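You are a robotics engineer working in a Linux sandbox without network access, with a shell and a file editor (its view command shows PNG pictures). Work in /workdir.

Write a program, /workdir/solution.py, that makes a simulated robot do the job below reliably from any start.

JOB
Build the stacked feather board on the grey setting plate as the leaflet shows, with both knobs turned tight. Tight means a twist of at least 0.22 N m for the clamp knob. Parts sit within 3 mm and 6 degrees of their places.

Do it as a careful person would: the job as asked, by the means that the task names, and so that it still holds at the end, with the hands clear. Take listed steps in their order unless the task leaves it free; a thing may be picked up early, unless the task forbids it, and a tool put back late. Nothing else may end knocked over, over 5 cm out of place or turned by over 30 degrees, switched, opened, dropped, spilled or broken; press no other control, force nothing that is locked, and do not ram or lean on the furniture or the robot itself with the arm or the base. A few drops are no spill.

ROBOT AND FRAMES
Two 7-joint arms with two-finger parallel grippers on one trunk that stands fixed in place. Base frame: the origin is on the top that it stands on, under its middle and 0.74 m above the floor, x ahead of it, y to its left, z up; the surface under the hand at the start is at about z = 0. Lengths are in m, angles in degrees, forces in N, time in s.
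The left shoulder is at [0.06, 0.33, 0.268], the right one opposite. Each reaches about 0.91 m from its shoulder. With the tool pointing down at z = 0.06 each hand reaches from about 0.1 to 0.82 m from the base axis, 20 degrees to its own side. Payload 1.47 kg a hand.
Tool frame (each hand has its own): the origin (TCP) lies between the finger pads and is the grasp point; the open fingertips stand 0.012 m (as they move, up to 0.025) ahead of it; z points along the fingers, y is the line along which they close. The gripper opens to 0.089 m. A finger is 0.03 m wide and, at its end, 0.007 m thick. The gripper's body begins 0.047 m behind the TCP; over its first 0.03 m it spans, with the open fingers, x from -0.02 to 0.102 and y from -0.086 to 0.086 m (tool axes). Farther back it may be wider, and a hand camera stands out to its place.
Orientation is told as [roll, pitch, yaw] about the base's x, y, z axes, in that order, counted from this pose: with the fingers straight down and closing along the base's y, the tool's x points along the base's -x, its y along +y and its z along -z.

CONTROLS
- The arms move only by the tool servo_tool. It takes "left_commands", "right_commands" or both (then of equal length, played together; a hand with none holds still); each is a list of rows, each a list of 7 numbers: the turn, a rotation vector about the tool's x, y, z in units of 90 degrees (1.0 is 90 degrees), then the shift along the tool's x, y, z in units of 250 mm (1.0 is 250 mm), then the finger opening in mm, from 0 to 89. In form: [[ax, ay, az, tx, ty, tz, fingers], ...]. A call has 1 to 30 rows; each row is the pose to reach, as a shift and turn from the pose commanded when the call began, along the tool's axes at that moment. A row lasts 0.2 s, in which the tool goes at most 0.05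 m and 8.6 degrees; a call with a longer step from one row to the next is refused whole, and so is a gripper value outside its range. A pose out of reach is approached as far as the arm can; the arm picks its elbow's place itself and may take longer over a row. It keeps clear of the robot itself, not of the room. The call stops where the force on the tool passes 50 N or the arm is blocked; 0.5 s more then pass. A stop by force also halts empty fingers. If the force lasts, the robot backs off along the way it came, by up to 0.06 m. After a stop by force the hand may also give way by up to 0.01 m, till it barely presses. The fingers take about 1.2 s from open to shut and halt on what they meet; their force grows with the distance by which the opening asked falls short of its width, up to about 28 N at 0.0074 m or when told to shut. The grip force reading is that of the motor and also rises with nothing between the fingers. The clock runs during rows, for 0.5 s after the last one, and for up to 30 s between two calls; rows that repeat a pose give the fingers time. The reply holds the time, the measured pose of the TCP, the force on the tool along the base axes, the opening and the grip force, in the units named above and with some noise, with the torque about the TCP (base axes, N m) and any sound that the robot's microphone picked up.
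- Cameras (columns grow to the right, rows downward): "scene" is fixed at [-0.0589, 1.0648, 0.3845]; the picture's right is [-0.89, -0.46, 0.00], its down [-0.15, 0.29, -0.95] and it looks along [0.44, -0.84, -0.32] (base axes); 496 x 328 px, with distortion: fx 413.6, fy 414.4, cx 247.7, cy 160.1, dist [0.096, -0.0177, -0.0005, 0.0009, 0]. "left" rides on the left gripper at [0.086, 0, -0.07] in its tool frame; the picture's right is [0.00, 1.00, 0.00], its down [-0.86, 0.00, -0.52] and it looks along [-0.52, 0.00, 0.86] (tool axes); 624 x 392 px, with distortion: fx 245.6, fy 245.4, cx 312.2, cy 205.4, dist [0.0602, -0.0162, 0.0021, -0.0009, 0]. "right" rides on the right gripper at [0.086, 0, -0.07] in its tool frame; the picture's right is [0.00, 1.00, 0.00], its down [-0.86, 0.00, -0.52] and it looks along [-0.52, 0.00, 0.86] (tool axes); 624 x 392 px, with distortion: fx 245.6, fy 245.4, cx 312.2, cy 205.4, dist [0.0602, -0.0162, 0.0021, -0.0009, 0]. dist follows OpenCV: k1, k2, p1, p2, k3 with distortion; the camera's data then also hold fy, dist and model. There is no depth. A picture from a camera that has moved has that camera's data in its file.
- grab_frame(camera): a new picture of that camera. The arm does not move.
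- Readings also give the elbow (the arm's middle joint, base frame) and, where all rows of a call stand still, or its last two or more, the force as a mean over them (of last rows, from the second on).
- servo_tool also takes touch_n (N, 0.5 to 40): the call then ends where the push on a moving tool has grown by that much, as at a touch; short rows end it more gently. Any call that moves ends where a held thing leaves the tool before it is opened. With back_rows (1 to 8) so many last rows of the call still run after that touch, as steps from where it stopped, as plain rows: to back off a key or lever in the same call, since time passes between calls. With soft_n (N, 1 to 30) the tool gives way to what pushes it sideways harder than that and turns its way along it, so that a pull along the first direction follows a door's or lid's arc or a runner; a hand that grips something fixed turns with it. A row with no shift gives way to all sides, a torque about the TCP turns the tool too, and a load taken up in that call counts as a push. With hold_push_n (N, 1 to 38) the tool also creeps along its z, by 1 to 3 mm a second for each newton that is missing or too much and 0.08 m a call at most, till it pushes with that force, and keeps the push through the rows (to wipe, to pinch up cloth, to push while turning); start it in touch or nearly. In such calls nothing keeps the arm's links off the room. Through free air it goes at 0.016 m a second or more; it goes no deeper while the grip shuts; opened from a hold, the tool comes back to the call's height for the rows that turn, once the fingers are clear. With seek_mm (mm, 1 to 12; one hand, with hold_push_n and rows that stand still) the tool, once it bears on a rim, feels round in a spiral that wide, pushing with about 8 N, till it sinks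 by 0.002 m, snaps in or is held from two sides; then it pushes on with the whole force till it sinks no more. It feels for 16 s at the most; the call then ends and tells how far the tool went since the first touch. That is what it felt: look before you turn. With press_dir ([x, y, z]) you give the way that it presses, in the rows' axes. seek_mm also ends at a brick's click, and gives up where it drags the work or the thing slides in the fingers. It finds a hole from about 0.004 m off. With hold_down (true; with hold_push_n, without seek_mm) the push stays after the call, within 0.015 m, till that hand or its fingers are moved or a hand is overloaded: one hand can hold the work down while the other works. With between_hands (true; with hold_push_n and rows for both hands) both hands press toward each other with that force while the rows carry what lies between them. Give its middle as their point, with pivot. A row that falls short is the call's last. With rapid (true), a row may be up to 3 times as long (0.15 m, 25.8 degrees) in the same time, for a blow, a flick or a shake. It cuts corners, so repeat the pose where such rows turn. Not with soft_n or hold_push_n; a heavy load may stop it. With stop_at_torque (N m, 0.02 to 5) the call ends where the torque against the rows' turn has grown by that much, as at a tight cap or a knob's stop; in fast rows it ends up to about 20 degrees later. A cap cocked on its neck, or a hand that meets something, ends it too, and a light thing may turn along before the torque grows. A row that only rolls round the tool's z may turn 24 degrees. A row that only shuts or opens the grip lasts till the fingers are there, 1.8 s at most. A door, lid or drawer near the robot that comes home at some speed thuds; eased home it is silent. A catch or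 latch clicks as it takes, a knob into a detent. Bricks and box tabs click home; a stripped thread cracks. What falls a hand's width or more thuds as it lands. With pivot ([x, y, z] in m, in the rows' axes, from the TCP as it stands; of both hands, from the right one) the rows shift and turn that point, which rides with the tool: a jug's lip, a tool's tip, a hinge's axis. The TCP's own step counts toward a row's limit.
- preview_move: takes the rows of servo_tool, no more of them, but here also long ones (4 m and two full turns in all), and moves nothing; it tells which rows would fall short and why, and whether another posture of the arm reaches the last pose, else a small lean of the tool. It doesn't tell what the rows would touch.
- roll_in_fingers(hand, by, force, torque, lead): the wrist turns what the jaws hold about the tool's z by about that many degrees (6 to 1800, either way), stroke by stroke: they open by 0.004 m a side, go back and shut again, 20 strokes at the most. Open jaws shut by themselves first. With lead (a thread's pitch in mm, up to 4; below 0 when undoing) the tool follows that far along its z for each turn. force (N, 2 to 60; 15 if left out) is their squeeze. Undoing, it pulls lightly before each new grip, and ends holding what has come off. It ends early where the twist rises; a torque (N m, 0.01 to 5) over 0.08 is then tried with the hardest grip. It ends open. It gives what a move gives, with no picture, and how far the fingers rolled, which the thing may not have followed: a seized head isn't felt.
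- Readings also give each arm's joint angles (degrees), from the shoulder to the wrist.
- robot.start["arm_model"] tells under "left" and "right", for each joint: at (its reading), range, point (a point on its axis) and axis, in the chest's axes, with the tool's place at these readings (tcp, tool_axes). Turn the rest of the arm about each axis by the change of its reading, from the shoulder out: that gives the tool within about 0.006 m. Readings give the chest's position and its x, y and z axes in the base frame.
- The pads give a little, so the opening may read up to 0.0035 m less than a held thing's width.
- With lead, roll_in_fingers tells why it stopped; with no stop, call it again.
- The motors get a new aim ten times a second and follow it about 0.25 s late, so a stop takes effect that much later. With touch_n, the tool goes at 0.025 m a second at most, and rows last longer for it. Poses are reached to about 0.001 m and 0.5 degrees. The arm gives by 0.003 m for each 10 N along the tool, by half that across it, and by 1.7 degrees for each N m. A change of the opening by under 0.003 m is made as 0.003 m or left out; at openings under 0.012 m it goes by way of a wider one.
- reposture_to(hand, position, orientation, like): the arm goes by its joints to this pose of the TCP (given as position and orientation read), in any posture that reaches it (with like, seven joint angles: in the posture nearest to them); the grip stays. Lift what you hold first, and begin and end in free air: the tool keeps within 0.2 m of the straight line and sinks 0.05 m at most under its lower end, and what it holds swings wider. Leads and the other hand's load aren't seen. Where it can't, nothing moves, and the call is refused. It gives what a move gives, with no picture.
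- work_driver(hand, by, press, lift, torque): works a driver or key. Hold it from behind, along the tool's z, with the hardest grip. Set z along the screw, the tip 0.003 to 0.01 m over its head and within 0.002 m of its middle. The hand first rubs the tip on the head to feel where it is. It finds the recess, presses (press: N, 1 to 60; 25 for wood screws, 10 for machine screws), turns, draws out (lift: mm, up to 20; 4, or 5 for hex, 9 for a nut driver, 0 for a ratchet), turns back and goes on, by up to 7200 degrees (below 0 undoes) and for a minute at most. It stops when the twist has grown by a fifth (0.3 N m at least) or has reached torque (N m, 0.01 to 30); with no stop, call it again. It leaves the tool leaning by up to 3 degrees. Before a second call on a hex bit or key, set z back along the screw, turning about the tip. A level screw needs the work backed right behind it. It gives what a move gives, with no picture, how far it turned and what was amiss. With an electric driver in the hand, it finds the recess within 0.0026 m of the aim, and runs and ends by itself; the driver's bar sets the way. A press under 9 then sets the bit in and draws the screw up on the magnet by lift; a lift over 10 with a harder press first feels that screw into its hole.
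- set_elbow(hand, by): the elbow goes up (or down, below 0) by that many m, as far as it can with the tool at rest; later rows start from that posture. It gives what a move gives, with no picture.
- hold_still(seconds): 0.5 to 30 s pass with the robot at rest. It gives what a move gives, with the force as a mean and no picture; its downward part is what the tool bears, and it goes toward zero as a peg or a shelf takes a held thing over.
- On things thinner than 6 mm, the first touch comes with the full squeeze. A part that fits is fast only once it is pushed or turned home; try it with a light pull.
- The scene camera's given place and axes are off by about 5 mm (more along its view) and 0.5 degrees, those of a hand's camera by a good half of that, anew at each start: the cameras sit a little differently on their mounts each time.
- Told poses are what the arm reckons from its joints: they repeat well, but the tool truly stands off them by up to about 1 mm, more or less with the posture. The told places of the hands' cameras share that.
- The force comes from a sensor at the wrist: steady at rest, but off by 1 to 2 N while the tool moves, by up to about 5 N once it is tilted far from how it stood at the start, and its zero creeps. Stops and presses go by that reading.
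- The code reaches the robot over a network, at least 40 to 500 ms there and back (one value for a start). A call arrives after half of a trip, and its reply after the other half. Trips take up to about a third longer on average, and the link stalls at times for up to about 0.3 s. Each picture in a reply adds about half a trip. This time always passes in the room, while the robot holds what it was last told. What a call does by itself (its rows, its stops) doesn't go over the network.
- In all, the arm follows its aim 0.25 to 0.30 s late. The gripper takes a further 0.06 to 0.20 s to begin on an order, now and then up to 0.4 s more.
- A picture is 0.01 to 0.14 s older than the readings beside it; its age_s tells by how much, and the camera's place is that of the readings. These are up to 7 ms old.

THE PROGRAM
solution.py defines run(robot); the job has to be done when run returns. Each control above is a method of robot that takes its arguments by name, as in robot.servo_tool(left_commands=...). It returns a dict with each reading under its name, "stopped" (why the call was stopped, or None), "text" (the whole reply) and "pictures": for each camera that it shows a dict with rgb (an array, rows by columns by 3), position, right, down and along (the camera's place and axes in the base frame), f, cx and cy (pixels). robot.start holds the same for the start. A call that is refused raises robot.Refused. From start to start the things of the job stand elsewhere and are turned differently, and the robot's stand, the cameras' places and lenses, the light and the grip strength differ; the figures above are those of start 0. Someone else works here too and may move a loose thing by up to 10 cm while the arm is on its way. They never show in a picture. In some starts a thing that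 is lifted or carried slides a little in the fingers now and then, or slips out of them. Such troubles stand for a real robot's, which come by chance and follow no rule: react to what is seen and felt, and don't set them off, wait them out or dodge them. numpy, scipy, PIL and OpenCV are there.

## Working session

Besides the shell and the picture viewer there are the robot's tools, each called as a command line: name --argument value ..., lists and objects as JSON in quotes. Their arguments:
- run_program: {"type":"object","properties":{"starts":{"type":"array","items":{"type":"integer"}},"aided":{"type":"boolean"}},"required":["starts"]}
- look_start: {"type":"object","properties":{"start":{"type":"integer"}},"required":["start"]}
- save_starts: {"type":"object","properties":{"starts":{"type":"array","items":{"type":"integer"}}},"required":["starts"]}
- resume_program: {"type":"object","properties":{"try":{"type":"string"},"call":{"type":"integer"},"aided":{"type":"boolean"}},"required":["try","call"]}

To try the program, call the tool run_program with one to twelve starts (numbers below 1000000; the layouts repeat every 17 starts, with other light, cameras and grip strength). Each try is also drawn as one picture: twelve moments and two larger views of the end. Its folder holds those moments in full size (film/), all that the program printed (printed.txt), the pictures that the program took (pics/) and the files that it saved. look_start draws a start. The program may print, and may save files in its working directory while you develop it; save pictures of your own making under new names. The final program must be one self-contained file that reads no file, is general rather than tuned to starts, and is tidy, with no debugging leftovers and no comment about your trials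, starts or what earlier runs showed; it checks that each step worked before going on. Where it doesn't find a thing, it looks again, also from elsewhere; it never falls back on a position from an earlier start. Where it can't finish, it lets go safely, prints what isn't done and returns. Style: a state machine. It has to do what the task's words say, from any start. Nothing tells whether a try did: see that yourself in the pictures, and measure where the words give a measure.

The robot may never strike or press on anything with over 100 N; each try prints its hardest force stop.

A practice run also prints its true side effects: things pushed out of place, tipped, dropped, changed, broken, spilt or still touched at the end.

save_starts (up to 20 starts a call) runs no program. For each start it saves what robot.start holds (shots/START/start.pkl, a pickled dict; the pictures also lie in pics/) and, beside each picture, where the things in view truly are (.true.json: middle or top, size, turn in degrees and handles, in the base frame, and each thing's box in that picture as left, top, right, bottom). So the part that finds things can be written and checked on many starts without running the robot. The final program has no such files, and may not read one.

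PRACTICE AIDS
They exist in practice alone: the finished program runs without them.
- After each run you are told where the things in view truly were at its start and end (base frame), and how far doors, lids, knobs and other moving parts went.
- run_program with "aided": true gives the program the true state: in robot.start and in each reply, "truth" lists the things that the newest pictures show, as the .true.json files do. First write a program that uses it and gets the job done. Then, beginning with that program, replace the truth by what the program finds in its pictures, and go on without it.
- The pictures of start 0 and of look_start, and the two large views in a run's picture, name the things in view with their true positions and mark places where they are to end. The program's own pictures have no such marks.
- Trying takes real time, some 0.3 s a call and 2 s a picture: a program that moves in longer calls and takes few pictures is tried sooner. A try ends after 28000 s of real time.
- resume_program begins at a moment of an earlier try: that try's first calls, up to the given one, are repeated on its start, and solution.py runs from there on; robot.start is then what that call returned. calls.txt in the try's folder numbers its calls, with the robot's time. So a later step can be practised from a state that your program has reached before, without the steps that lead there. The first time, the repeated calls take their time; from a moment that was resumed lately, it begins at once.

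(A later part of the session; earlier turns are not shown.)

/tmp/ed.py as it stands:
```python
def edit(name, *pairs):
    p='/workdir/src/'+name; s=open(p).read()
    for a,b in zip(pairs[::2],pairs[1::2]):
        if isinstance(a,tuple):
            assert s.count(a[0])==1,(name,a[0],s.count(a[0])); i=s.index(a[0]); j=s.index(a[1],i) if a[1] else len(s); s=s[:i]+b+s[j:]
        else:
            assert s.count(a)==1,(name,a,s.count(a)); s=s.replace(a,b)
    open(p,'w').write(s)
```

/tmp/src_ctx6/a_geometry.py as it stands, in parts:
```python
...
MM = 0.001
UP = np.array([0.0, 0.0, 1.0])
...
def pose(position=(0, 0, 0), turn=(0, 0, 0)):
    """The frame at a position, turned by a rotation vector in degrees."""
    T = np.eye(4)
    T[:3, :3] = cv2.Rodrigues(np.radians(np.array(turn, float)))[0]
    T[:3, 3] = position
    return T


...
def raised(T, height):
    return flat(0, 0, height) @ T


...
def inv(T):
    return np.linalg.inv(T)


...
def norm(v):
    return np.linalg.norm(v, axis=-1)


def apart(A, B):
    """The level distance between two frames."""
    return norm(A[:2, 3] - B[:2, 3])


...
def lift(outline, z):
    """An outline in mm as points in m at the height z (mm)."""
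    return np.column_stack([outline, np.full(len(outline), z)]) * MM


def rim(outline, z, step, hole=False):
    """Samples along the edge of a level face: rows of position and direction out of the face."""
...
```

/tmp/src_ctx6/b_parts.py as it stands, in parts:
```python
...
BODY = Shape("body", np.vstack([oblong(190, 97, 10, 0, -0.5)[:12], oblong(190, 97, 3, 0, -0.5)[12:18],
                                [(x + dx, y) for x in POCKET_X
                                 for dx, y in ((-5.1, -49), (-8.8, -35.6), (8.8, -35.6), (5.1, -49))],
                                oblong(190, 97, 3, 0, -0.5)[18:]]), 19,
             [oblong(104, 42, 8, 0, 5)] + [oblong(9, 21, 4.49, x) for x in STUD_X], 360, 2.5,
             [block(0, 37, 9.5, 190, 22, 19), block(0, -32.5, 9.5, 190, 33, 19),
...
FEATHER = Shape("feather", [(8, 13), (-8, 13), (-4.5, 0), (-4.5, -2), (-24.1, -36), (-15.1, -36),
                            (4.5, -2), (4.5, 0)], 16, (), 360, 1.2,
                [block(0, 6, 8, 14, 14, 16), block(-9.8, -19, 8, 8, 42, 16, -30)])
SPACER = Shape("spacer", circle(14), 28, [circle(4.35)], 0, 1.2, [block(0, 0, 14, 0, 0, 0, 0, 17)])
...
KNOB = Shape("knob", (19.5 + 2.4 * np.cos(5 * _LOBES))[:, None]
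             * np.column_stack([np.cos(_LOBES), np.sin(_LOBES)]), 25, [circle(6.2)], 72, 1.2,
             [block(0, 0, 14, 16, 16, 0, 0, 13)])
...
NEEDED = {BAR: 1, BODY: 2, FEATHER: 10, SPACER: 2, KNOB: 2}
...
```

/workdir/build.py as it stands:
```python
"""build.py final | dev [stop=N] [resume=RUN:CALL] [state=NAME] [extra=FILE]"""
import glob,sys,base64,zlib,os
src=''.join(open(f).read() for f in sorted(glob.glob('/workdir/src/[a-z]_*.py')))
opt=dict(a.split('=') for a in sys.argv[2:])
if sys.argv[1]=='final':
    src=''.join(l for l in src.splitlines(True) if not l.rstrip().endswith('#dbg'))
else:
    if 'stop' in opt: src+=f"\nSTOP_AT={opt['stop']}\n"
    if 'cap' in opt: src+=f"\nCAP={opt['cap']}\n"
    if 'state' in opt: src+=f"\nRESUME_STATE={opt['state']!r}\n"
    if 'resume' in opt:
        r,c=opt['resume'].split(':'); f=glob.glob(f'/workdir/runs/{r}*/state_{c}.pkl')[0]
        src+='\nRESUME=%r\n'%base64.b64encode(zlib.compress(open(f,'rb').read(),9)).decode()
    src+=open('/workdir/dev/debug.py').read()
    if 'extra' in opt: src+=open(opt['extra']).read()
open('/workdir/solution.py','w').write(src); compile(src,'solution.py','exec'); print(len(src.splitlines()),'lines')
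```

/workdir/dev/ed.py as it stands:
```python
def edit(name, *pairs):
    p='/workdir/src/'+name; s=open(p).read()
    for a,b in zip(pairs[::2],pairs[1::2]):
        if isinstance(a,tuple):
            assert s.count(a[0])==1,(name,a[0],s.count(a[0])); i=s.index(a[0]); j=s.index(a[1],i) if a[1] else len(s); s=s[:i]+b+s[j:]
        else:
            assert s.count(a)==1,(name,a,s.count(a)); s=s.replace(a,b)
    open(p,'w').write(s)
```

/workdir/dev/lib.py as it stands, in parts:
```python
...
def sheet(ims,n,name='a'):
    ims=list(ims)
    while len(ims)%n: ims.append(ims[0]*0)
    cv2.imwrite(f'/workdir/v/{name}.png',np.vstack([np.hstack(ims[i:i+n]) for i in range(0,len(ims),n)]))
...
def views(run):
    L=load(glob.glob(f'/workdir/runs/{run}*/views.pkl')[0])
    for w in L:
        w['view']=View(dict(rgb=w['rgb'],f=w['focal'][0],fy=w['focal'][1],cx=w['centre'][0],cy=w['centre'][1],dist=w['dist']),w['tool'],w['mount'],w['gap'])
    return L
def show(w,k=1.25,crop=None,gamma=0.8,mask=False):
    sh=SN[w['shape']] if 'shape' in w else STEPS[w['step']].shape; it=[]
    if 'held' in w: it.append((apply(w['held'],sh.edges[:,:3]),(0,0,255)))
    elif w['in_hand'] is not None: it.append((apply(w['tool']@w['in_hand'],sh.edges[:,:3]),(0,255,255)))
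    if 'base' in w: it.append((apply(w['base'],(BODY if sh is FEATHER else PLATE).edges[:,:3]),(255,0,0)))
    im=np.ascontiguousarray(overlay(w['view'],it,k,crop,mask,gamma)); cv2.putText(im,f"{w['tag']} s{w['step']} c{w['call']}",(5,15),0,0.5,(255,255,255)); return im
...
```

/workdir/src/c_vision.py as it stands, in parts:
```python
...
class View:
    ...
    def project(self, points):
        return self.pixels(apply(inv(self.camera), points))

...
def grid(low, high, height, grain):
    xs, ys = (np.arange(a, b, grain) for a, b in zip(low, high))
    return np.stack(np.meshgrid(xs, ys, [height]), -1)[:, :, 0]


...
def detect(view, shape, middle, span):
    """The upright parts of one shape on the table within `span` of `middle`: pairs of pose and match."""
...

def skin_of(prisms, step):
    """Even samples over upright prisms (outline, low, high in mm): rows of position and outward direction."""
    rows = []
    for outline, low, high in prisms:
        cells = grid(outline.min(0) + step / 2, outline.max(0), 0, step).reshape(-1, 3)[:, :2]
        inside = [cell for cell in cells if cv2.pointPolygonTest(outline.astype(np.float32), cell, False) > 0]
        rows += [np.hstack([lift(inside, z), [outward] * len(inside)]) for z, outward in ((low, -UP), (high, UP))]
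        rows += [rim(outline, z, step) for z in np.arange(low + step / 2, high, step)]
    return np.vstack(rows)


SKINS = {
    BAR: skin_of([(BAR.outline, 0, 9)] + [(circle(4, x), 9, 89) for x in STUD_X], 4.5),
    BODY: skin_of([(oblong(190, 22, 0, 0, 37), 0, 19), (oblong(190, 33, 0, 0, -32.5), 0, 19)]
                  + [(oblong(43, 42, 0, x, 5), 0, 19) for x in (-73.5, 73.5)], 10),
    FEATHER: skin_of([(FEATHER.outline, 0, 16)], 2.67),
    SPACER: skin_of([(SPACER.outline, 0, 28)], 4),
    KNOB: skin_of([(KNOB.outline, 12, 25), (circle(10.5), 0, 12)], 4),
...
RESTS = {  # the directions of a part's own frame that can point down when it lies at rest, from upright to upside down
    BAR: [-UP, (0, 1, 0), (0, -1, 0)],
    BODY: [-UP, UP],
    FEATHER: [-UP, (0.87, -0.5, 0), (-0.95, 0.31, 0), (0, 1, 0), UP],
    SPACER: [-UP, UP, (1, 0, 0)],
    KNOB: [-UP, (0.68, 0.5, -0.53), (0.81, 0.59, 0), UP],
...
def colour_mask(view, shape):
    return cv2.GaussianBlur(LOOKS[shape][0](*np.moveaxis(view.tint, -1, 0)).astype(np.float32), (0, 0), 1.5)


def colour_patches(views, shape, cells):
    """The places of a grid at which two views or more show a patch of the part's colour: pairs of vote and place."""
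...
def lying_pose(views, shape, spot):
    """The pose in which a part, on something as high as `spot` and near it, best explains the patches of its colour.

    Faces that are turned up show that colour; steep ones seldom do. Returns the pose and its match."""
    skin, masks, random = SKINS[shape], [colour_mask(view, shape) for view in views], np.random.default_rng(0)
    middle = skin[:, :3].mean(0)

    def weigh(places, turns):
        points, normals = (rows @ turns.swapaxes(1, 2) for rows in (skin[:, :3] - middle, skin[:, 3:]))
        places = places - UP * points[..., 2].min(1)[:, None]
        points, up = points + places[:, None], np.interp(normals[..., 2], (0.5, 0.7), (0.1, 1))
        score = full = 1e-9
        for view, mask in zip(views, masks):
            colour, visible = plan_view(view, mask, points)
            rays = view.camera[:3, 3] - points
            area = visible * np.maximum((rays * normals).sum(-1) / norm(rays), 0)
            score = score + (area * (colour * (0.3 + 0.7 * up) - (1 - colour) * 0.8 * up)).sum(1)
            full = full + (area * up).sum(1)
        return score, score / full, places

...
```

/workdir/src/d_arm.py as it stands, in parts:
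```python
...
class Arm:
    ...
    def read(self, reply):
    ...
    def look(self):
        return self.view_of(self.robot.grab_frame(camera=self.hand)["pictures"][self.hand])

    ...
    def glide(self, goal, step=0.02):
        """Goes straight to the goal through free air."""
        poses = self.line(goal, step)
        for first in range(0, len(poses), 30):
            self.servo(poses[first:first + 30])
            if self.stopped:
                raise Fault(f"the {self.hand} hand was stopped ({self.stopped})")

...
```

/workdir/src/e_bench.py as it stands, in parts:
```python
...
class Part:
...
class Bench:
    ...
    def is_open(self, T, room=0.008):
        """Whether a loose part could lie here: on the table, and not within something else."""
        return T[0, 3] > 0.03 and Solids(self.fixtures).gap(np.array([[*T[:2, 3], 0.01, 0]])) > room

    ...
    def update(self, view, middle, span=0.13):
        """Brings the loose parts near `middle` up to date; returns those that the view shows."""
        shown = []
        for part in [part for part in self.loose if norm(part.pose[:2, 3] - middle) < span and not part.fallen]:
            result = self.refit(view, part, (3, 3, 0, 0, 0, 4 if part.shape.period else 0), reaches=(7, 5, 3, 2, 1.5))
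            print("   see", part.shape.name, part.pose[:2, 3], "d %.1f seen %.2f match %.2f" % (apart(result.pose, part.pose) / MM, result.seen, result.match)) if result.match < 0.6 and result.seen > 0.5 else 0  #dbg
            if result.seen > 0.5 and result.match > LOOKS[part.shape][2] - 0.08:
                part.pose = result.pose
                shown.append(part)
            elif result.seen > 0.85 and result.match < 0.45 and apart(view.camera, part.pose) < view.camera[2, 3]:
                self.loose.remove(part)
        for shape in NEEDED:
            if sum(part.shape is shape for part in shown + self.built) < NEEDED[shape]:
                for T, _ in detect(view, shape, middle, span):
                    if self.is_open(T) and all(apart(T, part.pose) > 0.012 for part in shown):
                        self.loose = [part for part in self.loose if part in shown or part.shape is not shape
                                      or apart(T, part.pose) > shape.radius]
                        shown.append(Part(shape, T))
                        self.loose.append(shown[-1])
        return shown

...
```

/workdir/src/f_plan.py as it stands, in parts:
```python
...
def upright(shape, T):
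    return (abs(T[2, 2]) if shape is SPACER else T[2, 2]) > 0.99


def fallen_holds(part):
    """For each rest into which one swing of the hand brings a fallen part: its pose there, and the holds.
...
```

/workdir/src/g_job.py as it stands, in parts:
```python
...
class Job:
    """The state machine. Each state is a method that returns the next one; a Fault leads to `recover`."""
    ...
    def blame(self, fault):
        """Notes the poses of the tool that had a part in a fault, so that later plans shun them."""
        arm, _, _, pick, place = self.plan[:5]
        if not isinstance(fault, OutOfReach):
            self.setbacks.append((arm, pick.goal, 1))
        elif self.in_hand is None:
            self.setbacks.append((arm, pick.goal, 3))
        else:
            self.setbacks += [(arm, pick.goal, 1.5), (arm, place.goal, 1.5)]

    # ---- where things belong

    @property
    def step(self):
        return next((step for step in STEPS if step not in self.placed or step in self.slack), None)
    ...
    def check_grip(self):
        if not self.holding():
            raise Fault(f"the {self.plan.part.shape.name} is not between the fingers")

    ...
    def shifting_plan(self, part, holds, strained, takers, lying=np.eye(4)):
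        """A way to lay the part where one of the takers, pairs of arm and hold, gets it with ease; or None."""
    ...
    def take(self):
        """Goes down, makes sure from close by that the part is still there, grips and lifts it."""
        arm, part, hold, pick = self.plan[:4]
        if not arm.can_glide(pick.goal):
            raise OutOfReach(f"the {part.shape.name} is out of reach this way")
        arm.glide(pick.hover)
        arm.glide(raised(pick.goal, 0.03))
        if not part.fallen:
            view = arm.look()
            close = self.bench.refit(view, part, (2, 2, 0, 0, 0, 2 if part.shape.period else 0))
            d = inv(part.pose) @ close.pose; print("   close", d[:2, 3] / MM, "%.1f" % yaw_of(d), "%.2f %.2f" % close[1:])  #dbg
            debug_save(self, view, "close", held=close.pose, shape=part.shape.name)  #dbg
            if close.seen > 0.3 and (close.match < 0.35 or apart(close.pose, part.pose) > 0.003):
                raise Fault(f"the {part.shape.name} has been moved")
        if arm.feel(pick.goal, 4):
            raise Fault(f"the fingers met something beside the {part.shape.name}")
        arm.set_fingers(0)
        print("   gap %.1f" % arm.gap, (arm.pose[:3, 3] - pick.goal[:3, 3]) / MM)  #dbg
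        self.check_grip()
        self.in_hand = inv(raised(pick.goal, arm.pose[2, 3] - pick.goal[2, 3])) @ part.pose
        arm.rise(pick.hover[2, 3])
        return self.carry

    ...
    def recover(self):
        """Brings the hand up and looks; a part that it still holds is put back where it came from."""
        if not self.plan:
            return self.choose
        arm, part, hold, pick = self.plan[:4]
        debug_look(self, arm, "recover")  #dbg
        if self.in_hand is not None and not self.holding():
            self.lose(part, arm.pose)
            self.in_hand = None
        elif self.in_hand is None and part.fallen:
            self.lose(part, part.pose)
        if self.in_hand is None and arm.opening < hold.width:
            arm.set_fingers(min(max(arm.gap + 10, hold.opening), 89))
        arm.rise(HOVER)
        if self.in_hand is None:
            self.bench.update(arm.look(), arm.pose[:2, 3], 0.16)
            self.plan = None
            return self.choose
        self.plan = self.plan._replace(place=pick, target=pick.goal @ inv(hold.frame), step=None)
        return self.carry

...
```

```bash
cd /workdir; cat > dev/e2.py <<'E'

Part.fallen = False
TASKS = [(SPACER, 2), (KNOB, 2), (KNOB, 3), (FEATHER, 1), (FEATHER, 4)]
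def exp(self):
    if not hasattr(self, 'setbacks'):
        self.setbacks, self.tries, self.faults = [], collections.Counter(), 0
        self.hints = [(FEATHER, p) for p in self.hints]
    return self.choose
Job.exp = exp
_clearing = Job.clearing_plan
def clearing_plan(self):
    fallen = [p for p in self.bench.loose if p.fallen]
    second = TASKS and RESTS[TASKS[0][0]][TASKS[0][1]] is UP
    if fallen and not second or not TASKS:
        plan = _clearing(self)
        if not plan and not TASKS: raise SystemExit
        return plan
    shape, k = TASKS.pop(0)
    print('MESS UP', shape.name, k)
    for part in fallen or [p for p in self.bench.loose if p.shape is shape]:
        for lying, holds in fallen_holds(part):
            if np.allclose(-lying[2, :3], np.array(RESTS[shape][k]) / norm(RESTS[shape][k]), atol=0.02):
                if plan := self.shifting_plan(part, holds, False, [(self.crew[0], min(holds, key=lambda h: h.cost))], lying) or self.shifting_plan(part, holds, True, [(self.crew[0], h) for h in holds], lying):
                    return plan
    print('no mess-up plan')
    return self.clearing_plan()
Job.clearing_plan = clearing_plan
E
python build.py dev resume=026_start2:269 state=exp extra=dev/e2.py cap=1000
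```

```text
1918 lines
```

resume_program --try "runs/026_start2" --call 269 --aided true

```text
start 2: the program ran to its end; ended at 1522 s after 481 calls; force stops 0; side effects: none; picture: runs/032_start2/film.png
truly, at the start (base frame, m): mitre bar middle [0.437, 0.291, 0.045], turned -98.0 degrees; feather board body middle [0.14, 0.506, 0.01], turned -137.0 degrees; feather middle [0.499, 0.304, 0.008], turned -15.0 degrees; feather middle [0.213, 0.204, 0.008], turned -1.0 degrees; feather middle [0.356, 0.139, 0.008], turned -177.0 degrees; feather middle [0.559, -0.009, 0.008], turned -59.0 degrees; feather middle [0.203, -0.09, 0.008], turned -37.0 degrees; feather board body middle [0.386, 0.674, 0.01], turned -87.0 degrees; feather middle [0.527, -0.076, 0.008], turned -96.0 degrees; feather middle [0.368, 0.221, 0.008], turned 95.0 degrees; feather middle [0.489, 0.132, 0.008], turned -62.0 degrees; feather middle [0.422, 0.06, 0.008], turned -43.0 degrees; spacer middle [0.333, 0.002, 0.014], turned 90.0 degrees; spacer middle [0.589, 0.12, 0.014], turned -65.0 degrees; clamp knob middle [0.279, 0.111, 0.013], turned 18.0 degrees; clamp knob middle [0.432, -0.023, 0.013], turned -87.0 degrees
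truly, at the end (base frame, m): mitre bar middle [0.35, 0.37, 0.053], turned -90.0 degrees; feather board body middle [0.14, 0.506, 0.01], turned -137.0 degrees; feather middle [0.452, 0.531, 0.008], turned -3.0 degrees; feather middle [0.213, 0.204, 0.008], turned -1.0 degrees; feather middle [0.288, 0.434, 0.029], turned -91.0 degrees; feather middle [0.424, 0.125, 0.008], turned 62.0 degrees; feather middle [0.287, 0.338, 0.029], turned -91.0 degrees; feather board body middle [0.341, 0.37, 0.028], turned -91.0 degrees; feather middle [0.527, -0.076, 0.008], turned -96.0 degrees; feather middle [0.288, 0.37, 0.029], turned -91.0 degrees; feather middle [0.07, 0.189, 0.008], turned -80.0 degrees; feather middle [0.288, 0.402, 0.029], turned -91.0 degrees; feather middle [0.497, 0.473, 0.008], turned -62.0 degrees; spacer middle [0.321, 0.22, 0.014], turned 97.0 degrees; spacer middle [0.589, 0.12, 0.014], turned -65.0 degrees; clamp knob middle [0.279, 0.111, 0.013], turned 18.0 degrees
```

```bash
cd /workdir; ./lg 032 "^\[|^   see|^   fallen" | head -110
```

```text
== /workdir/runs/032_start2
 lies [382.04 210.34 8.11] [-0.95 0.31 -0. ] [([0.385, 0.21, 0.008], 90)]
 lies [527.02 264. 5.57] [0.87 -0.5 0. ] [([0.528, 0.266, 0.006], 90)]
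 lies [601.86 -46.41 8.11] [-0.95 0.31 -0. ] [([0.601, -0.048, 0.008], 90)]
 None fallen feather [371. 218.] left [21. -24. -0. 150. -0. 54. -159.] gap 14 lean 0 0 
 gap 16.0 [-0.22 0.18 -0.19]
 set down [0.24 0.2 0.11] False gap 16.0
 lies [467.88 410.86 8.11] [-0.95 0.31 0. ] [([0.468, 0.41, 0.008], 90)]
 None fallen feather [539. 256.] left [-16. 4. -1. 136. 71. 63. -134.] gap 3 lean 58 52 
 gap 16.0 [0.16 0.63 0.54]
 set down [0.19 -0.07 0.17] False gap 16.0
 lies [459.2 534.79 5.57] [0.87 -0.5 -0. ] [([0.46, 0.535, 0.006], 90)]
 None fallen feather [615. -41.] left [33. 42. 0. 67. 0. 71. 91.] gap 36 lean 0 0 
 gap 16.0 [-0.17 0.07 0.01]
 set down [0.44 -0. 4.21] True gap 16.0
 lies [468.48 192.18 8.11] [-0.95 0.31 -0. ] [([0.469, 0.191, 0.008], 90)]
 None fallen feather [479. 419.] left [-34. 31. 0. 94. 33. 104. -149.] gap 14 lean 58 52 
 gap 16.0 [-0.07 0. 0.04]
take: the left hand was stopped (stopped in row 7 (left hand): the held thing left the tool; the commanded pose is now the measured one)
 None fallen feather [460. 521.] left [-49. -1. -1. 142. 76. 59. -134.] gap 17 lean 58 32 
 gap 58.5 [0.03 -0.22 0.08]
 refused left [-47. -1. -4. 142. 76. 59. -134.] [array([-37., -9., -3., 142., 45., 44., 78.])]
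 set down [0.09 -0.26 1.07] True gap 58.5
 None fallen feather [480. 201.] left [-9. 16. -1. 118. 49. 85. -141.] gap 14 lean 58 52 
 gap 16.0 [-0.39 0.43 -0.26]
 set down [0.25 -0.06 1.08] True gap 16.0
 lies [413.21 135.74 5.57] [0.87 -0.5 -0. ] [([0.414, 0.137, 0.006], 90)]
 None fallen feather [426. 129.] left [55. -7. 1. 149. -71. 63. 136.] gap 12 lean 58 32 
 gap 58.5 [-0.03 0.22 0.28]
 set down [-0.03 -0.06 0.87] True gap 58.5
MESS UP spacer 2
 None spacer [332. 1.] left [75. -8. 1. 150. -78. 57. 134.] gap 25 lean 58 32 
 close [-0.25 0.11] 0.0 1.00 0.87
 gap 28.0 [0.33 -0.1 0.75]
 set down [0.12 -0.28 0.33] False gap 28.0
 lies [310.44 208.33 13.86] [1. -0. 0.] [([0.311, 0.208, 0.013], 90)]
 None fallen spacer [322. 216.] left [58. -42. 1. 168. -46. 62. -65.] gap 16 lean 40 50 
 gap 26.0 [-0.12 -0.08 0.28]
 refused left [56. -42. 2. 169. -45. 62. -66.] [array([60., -40., 3., 171., -55., 65., 124.])]
 set down [0.71 -0.22 0.88] True gap 26.0
MESS UP knob 2
 None knob [432. -22.] left [55. 46. -0. 61. -19. 107. -30.] gap 19 lean 40 50 
 close [0.79 0.47] -0.9 1.00 0.36
 gap 42.0 [0. 0.03 0.14]
 set down [0.15 0.56 -0.11] True gap 42.0
 lies [348. 171.79 9.96] [0. -0. 1.] []
MESS UP knob 3
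 None fallen knob [348. 171.] left [30. -23. -0. 150. -0. 54. -82.] gap 12 lean 0 0 
 gap 42.8 [-0.05 0.01 0.22]
 set down [-0.3 -0.03 0.42] True gap 42.8
 lies [361.01 180.7 15.04] [0. -0. -1.] []
 None fallen knob [361. 181.] left [-31. -35. 53. 146. 32. 61. 146.] gap 35 lean 0 0 
 gap 24.8 [0.41 0.11 -0.38]
take: the knob is not between the fingers
 lies [361.09 177. 17.06] [0.19 -0.03 0.98] []
 None fallen knob [360. 180.] left [53. 4. 1. 130. -36. 85. 146.] gap 12 lean 50 32 
 gap 44.5 [-0.28 0.34 -0.12]
 set down [-0.1 -0.24 -0.27] False gap 44.5
MESS UP feather 1
 None feather [459. 539.] left [-50. -2. -1. 143. 75. 60. -134.] gap 11 lean 58 32 
 close [0.53 0.24] 0.3 1.00 0.98
 gap 58.5 [0.25 0.35 -0.22]
carry: the left arm was stopped (stopped (left hand): the held thing left the tool; the commanded pose is now the measured one)
 lies [456.25 532.99 5.57] [0.87 -0.5 0. ] [([0.457, 0.534, 0.006], 90)]
MESS UP feather 4
no mess-up plan
 None fallen feather [467. 524.] left [-25. -1. 0. 128. 0. 53. 81.] gap 31 lean 0 0 
 gap 16.5 [-0. -0.43 0.61]
 set down [0.02 0.21 0.71] True gap 16.5
 lies [473. 548.28 5.57] [0.87 -0.5 -0. ] [([0.474, 0.549, 0.006], 90)]
 None fallen feather [461. 540.] left [-48. 36. 0. 87. 37. 103. -144.] gap 16 lean 58 32 
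 gap 58.5 [-0.01 0.09 0.28]
 set down [0.29 0.14 0.87] False gap 58.5
```

```bash
cd /workdir; cat > dev/x10.py <<'E'
exec(open('/workdir/dev/lib.py').read())
L=[w for w in views('032') if w.get('shape')=='knob' and w['tag'] in('examine','landing','recover','down','approach','hunt')]
ims=[]
for w in L:
    t=[(t['centre'],t['tilt'],t['size']) for t in w['truth'] if t['name']=='clamp knob' and t['centre'][1]>0.14]
    print(w['tag'],w['call'],t)
    if w['tag']=='hunt' and w['call']<640: continue
    P=w['held'][:3,3] if 'held' in w else w['tool'][:3,3]+w['tool'][:3,2]*0.02 if w['tag']!='hunt' else np.r_[w['place'],0]
    u=w['view'].project(P[None])[0].clip((60,60),(563,331)).round()
    ims.append(show(w,2,crop=(u[0]-60,u[1]-60,u[0]+60,u[1]+60),gamma=0.6))
sheet(ims,7)
E
OMP_NUM_THREADS=1 python dev/x10.py
```

```text
approach 561 []
hunt 580 []
hunt 580 []
hunt 580 []
examine 586 []
examine 586 []
examine 586 []
approach 591 []
landing 601 []
hunt 610 []
hunt 610 []
hunt 610 []
examine 616 []
examine 616 []
examine 616 []
approach 621 []
recover 627 []
hunt 637 []
hunt 637 []
hunt 637 []
examine 643 []
examine 643 []
examine 643 []
approach 648 []
landing 658 []
hunt 667 []
hunt 667 []
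hunt 667 []
```

View /workdir/v/a.png

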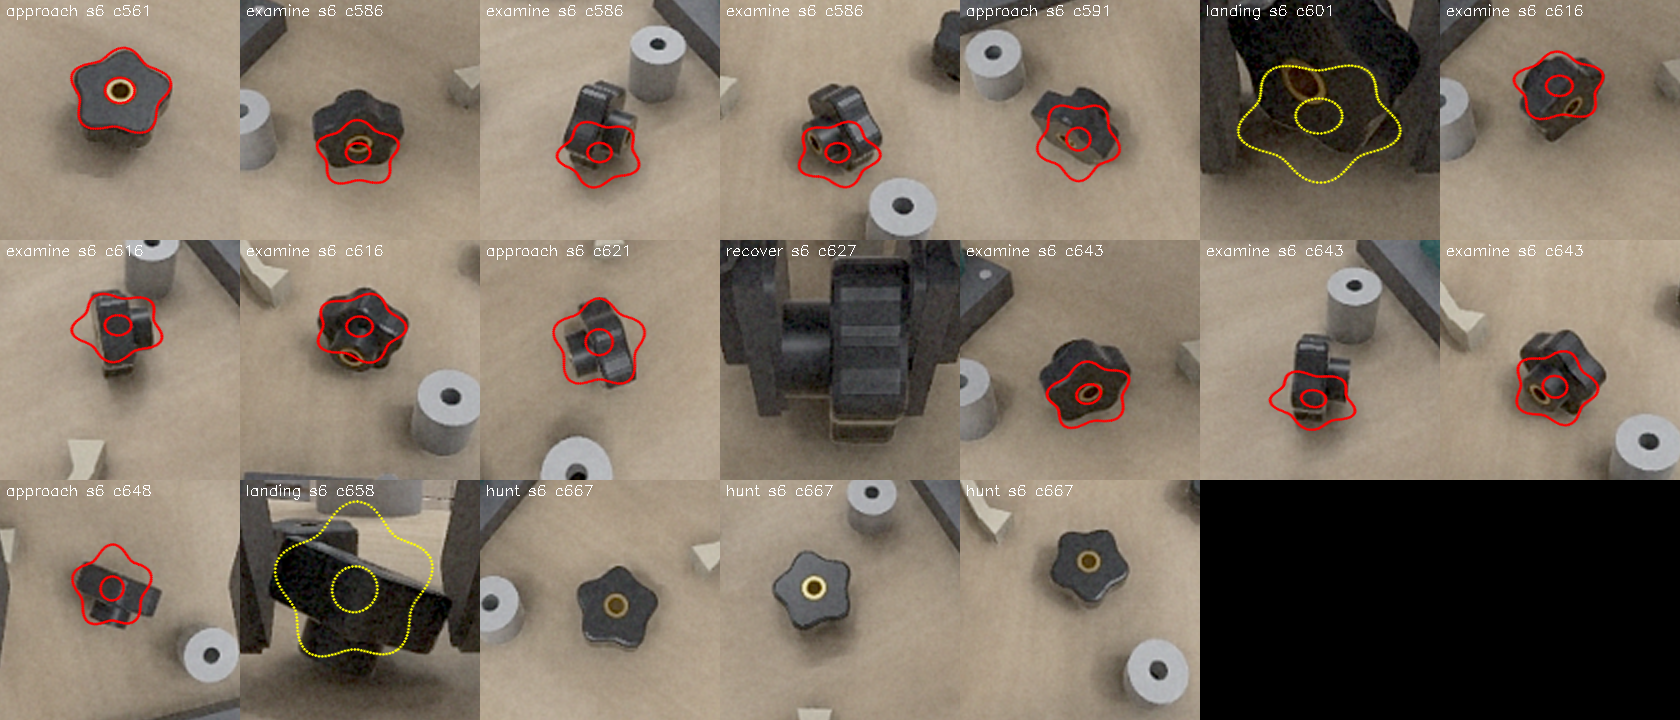

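```bash
cd /workdir; cat > /tmp/e.py <<'E'
exec(open('/workdir/dev/ed.py').read())
edit('c_vision.py',
 '''    return np.vstack(rows)


SKINS''','''    return np.vstack(rows)


SKINS''',
 '''    Faces that are turned up show that colour; steep ones seldom do. Returns the pose and its match."""''',
 '''    The steep faces of a pale part seldom show that colour. Returns the pose and its match."""''',
 '''    middle = skin[:, :3].mean(0)

    def weigh''','''    middle, steep = skin[:, :3].mean(0), 1 if shape in (KNOB, BODY) else 0.1

    def weigh''',
 '''(0.5, 0.7), (0.1, 1))''','''(0.5, 0.7), (steep, 1))''')
E
python /tmp/e.py
cat > dev/x11.py <<'E'
exec(open('/workdir/dev/lib.py').read())
L=views('032'); ims=[]
for call in (580,586,610,616,637,643,667):
    W=[w for w in L if w['call']==call and w['tag'] in('hunt','examine')]
    vs=[w['view'] for w in W]
    spot=np.r_[W[0]['held'][:2,3],0] if 'held' in W[0] else None
    if spot is None:
        P=colour_patches(vs,KNOB,grid(W[0]['place']-0.06,W[0]['place']+0.06,0.0175,0.003)); spot=max(P,key=lambda p:p[0])[1]*[1,1,0]
    t=time.time(); T,m=lying_pose(vs,KNOB,spot); print(call,T[:3,3],-T[2,:3],round(m,2),round(time.time()-t,1))
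    for w in W[:3]:
        w=dict(w,held=T); u=w['view'].project(T[None,:3,3])[0].clip((45,45),(578,346)).round()
        ims.append(show(w,2,crop=(u[0]-45,u[1]-45,u[0]+45,u[1]+45),gamma=0.6))
sheet(ims,6)
E
OMP_NUM_THREADS=1 python dev/x11.py
```

```text
580 [0.348 0.171 0.025] [-0. -0.  1.] 0.57 1.0
586 [0.348 0.172 0.   ] [-0. -0. -1.] 0.57 1.1
610 [0.362 0.181 0.025] [-0. -0.  1.] 0.49 0.9
616 [0.366 0.195 0.019] [ 0.808  0.589 -0.   ] 0.69 1.0
637 [0.362 0.178 0.025] [ 0. -0.  1.] 0.52 1.0
643 [0.37  0.191 0.019] [ 0.808  0.589 -0.   ] 0.7 1.0
667 [0.357 0.167 0.   ] [-0. -0. -1.] 0.57 1.0
```

View /workdir/v/a.png

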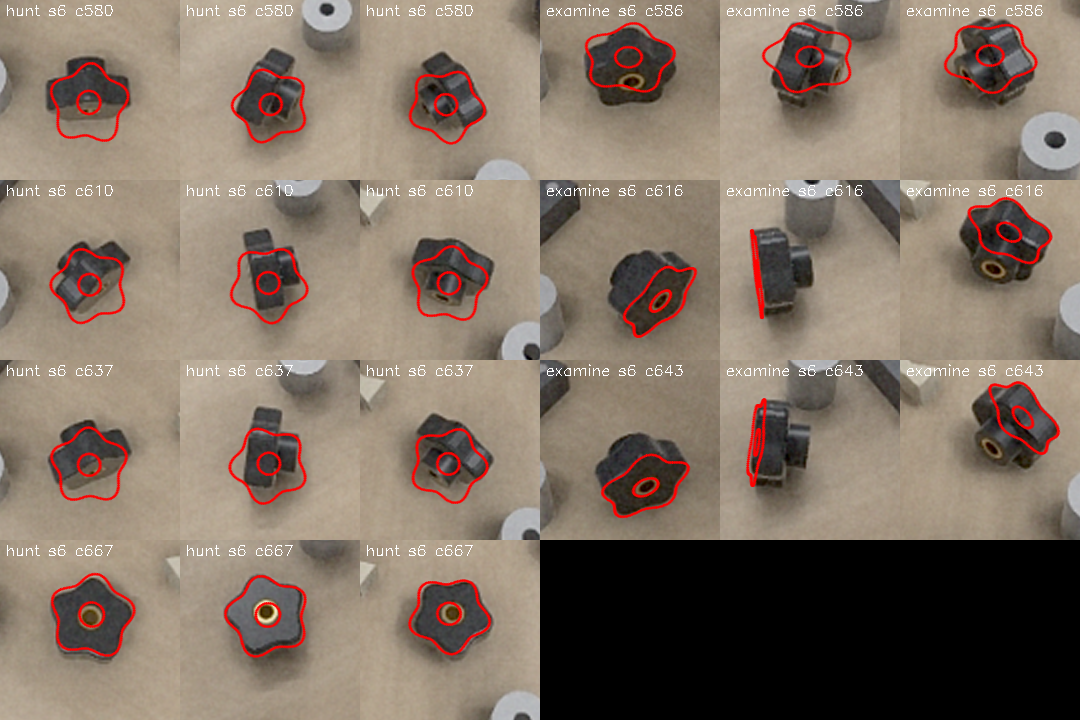

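```bash
cd /workdir; cat > /tmp/e.py <<'E'
exec(open('/workdir/dev/ed.py').read())
edit('c_vision.py',
 ('def skin_of(','SKINS = {'),
'''def skin_of(prisms, step):
    """Even samples over upright prisms (outline, low, high in mm): rows of position and outward direction."""
    def within(outline, point):
        return cv2.pointPolygonTest(outline.astype(np.float32), point[:2], False) > 0

    rows = []
    for outline, low, high in prisms:
        cells = grid(outline.min(0) + step / 2, outline.max(0), 0, step).reshape(-1, 3)[:, :2]
        inside = [cell for cell in cells if within(outline, cell)]
        rows += [np.hstack([lift(inside, z), [outward] * len(inside)]) for z, outward in ((low, -UP), (high, UP))]
        rows += [rim(outline, z, step) for z in np.arange(low + step / 2, high, step)]
    rows = np.vstack(rows)
    return rows[[not any(low < point[2] < high and within(outline, point) for outline, low, high in prisms)
                 for point in rows[:, :3] / MM + rows[:, 3:] / 2]]


''')
E
python /tmp/e.py; OMP_NUM_THREADS=1 python dev/x11.py
cat > dev/x12.py <<'E'
exec(open('/workdir/dev/lib.py').read())
L=views('032'); ims=[]
for call in (580,586,610,616,637,643,667):
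    for w in [w for w in L if w['call']==call and w['tag'] in('hunt','examine')]:
        v=w['view']; m=colour_mask(v,KNOB); u=v.project(np.array([[0.355,0.175,0.02]]))[0].clip((45,45),(578,346)).round().astype(int)
        ims.append(cv2.resize(cv2.cvtColor((m[u[1]-45:u[1]+45,u[0]-45:u[0]+45][::-1,::-1]*255).astype(np.uint8),cv2.COLOR_GRAY2BGR),None,fx=2,fy=2))
sheet(ims,6,'b')
E
OMP_NUM_THREADS=1 python dev/x12.py
```

```text
580 [0.36  0.181 0.019] [ 0.808  0.589 -0.   ] 0.73 0.9
586 [0.36  0.181 0.019] [ 0.808  0.589 -0.   ] 0.7 0.9
610 [0.365 0.195 0.019] [ 0.808  0.589 -0.   ] 0.71 0.8
616 [0.367 0.195 0.019] [ 0.808  0.589 -0.   ] 0.67 0.9
637 [0.37  0.19  0.019] [ 0.808  0.589 -0.   ] 0.73 0.8
643 [0.37  0.191 0.019] [ 0.808  0.589 -0.   ] 0.67 1.0
667 [0.357 0.167 0.   ] [-0. -0. -1.] 0.63 0.9
```

View /workdir/v/b.png

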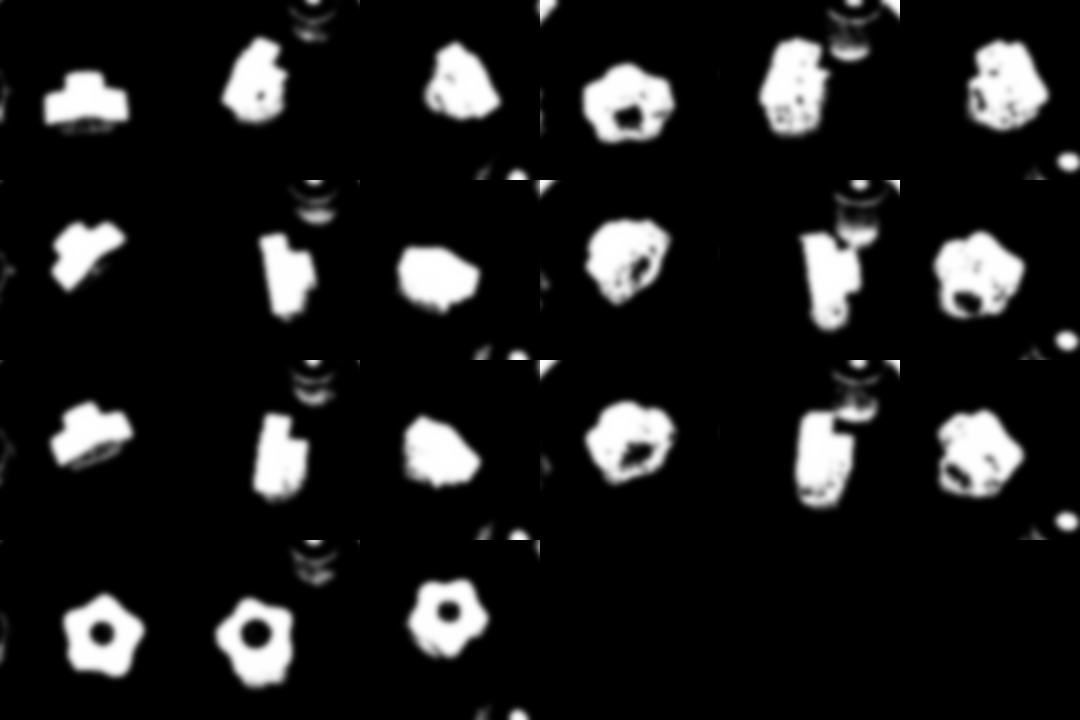

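```bash
cd /workdir; cat > /tmp/e.py <<'E'
exec(open('/workdir/dev/ed.py').read())
edit('e_bench.py',
 '''        for shape in NEEDED:
            if sum(part.shape is shape for part in shown + self.built) < NEEDED[shape]:
                for T, _ in detect(view, shape, middle, span):
                    if self.is_open(T) and all(apart(T, part.pose) > 0.012 for part in shown):
''','''        fallen = [part for part in self.loose if part.fallen]
        for shape in NEEDED:
            if sum(part.shape is shape for part in shown + self.built) < NEEDED[shape]:
                for T, _ in detect(view, shape, middle, span):
                    if self.is_open(T) and all(apart(T, part.pose) > 0.012 for part in shown + fallen):
''')
edit('g_job.py',
 '''        if self.in_hand is None:
            self.bench.update(arm.look(), arm.pose[:2, 3], 0.16)
            self.plan = None
            return self.choose
''','''        if self.in_hand is None:
            self.bench.update(arm.look(), arm.pose[:2, 3], 0.16)
            self.plan = None
            if self.tries["taking", part] > 1 and part in self.bench.loose:
                self.bench.loose.remove(part)
                self.sighted = Part(part.shape, part.pose, fallen=True)
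                return self.examine
            return self.choose
''',
 '''        """Brings the hand up and looks; a part that it still holds is put back where it came from."""''',
 '''        """Brings the hand up and looks. A part that it still holds is put back where it came from;
        one that could not be taken twice is examined, as it may not be standing upright."""''',
 '''        arm.glide(pick.hover)
        arm.glide(raised(pick.goal, 0.03))
''','''        self.tries["taking", part] += 1
        arm.glide(pick.hover)
        arm.glide(raised(pick.goal, 0.03))
''',
 '''        self.check_grip()
        self.in_hand = inv(raised(''','''        self.check_grip()
        self.tries["taking", part] = 0
        self.in_hand = inv(raised(''')
E
python /tmp/e.py; cd dev; time OMP_NUM_THREADS=1 python testplan.py
```

```text
0 y0.22 rlrrrrllrlrrrLlRllr 5 1
1 y0.27 LllrrrlllllrrrlLllLl 5 1
2 y0.37 LlllllllllLlllLlLlLlll 5 1
3 y0.17 rlrrrrrrrLlrrrLrLlll 5 1
4 y0.12 llrrrrrrrRlrl'l'lLrrr 6 1
5 y0.47 lllllllllllLlLlLlLlll 4 1
6 y0.22 LllrrrrrrLlLllllllll 7 1
7 y0.12 llrrrrrrllrrrrrrRr 6 1
8 y-0.03 llllllllrrrrrlRrrRr 9 3
9 y0.57 lllllllllllLlLlLlLlll 3 1
10 y0.57 llllllllllllLlLlLlll 4 1
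11 y0.07 rrrrrrrrRrlrLrRrLrRrrr 5 1
12 y0.22 LllrrrrrrlllllLlLlll 5 1
13 y0.22 Lllrrrrrrrl!lllrRrrr 7 1
14 y0.27 llrrrrrlllrl'LlLlLlll 5 1
15 y0.22 rlrrrrllLllrrrrlll 5 1
16 y0.27 llrrrllllll'llLlLlll 4 1
real	0m45.272s
user	1m28.490s
sys	0m0.407s
```

```bash
cd /workdir; python build.py dev cap=1500
```

```text
1900 lines
```

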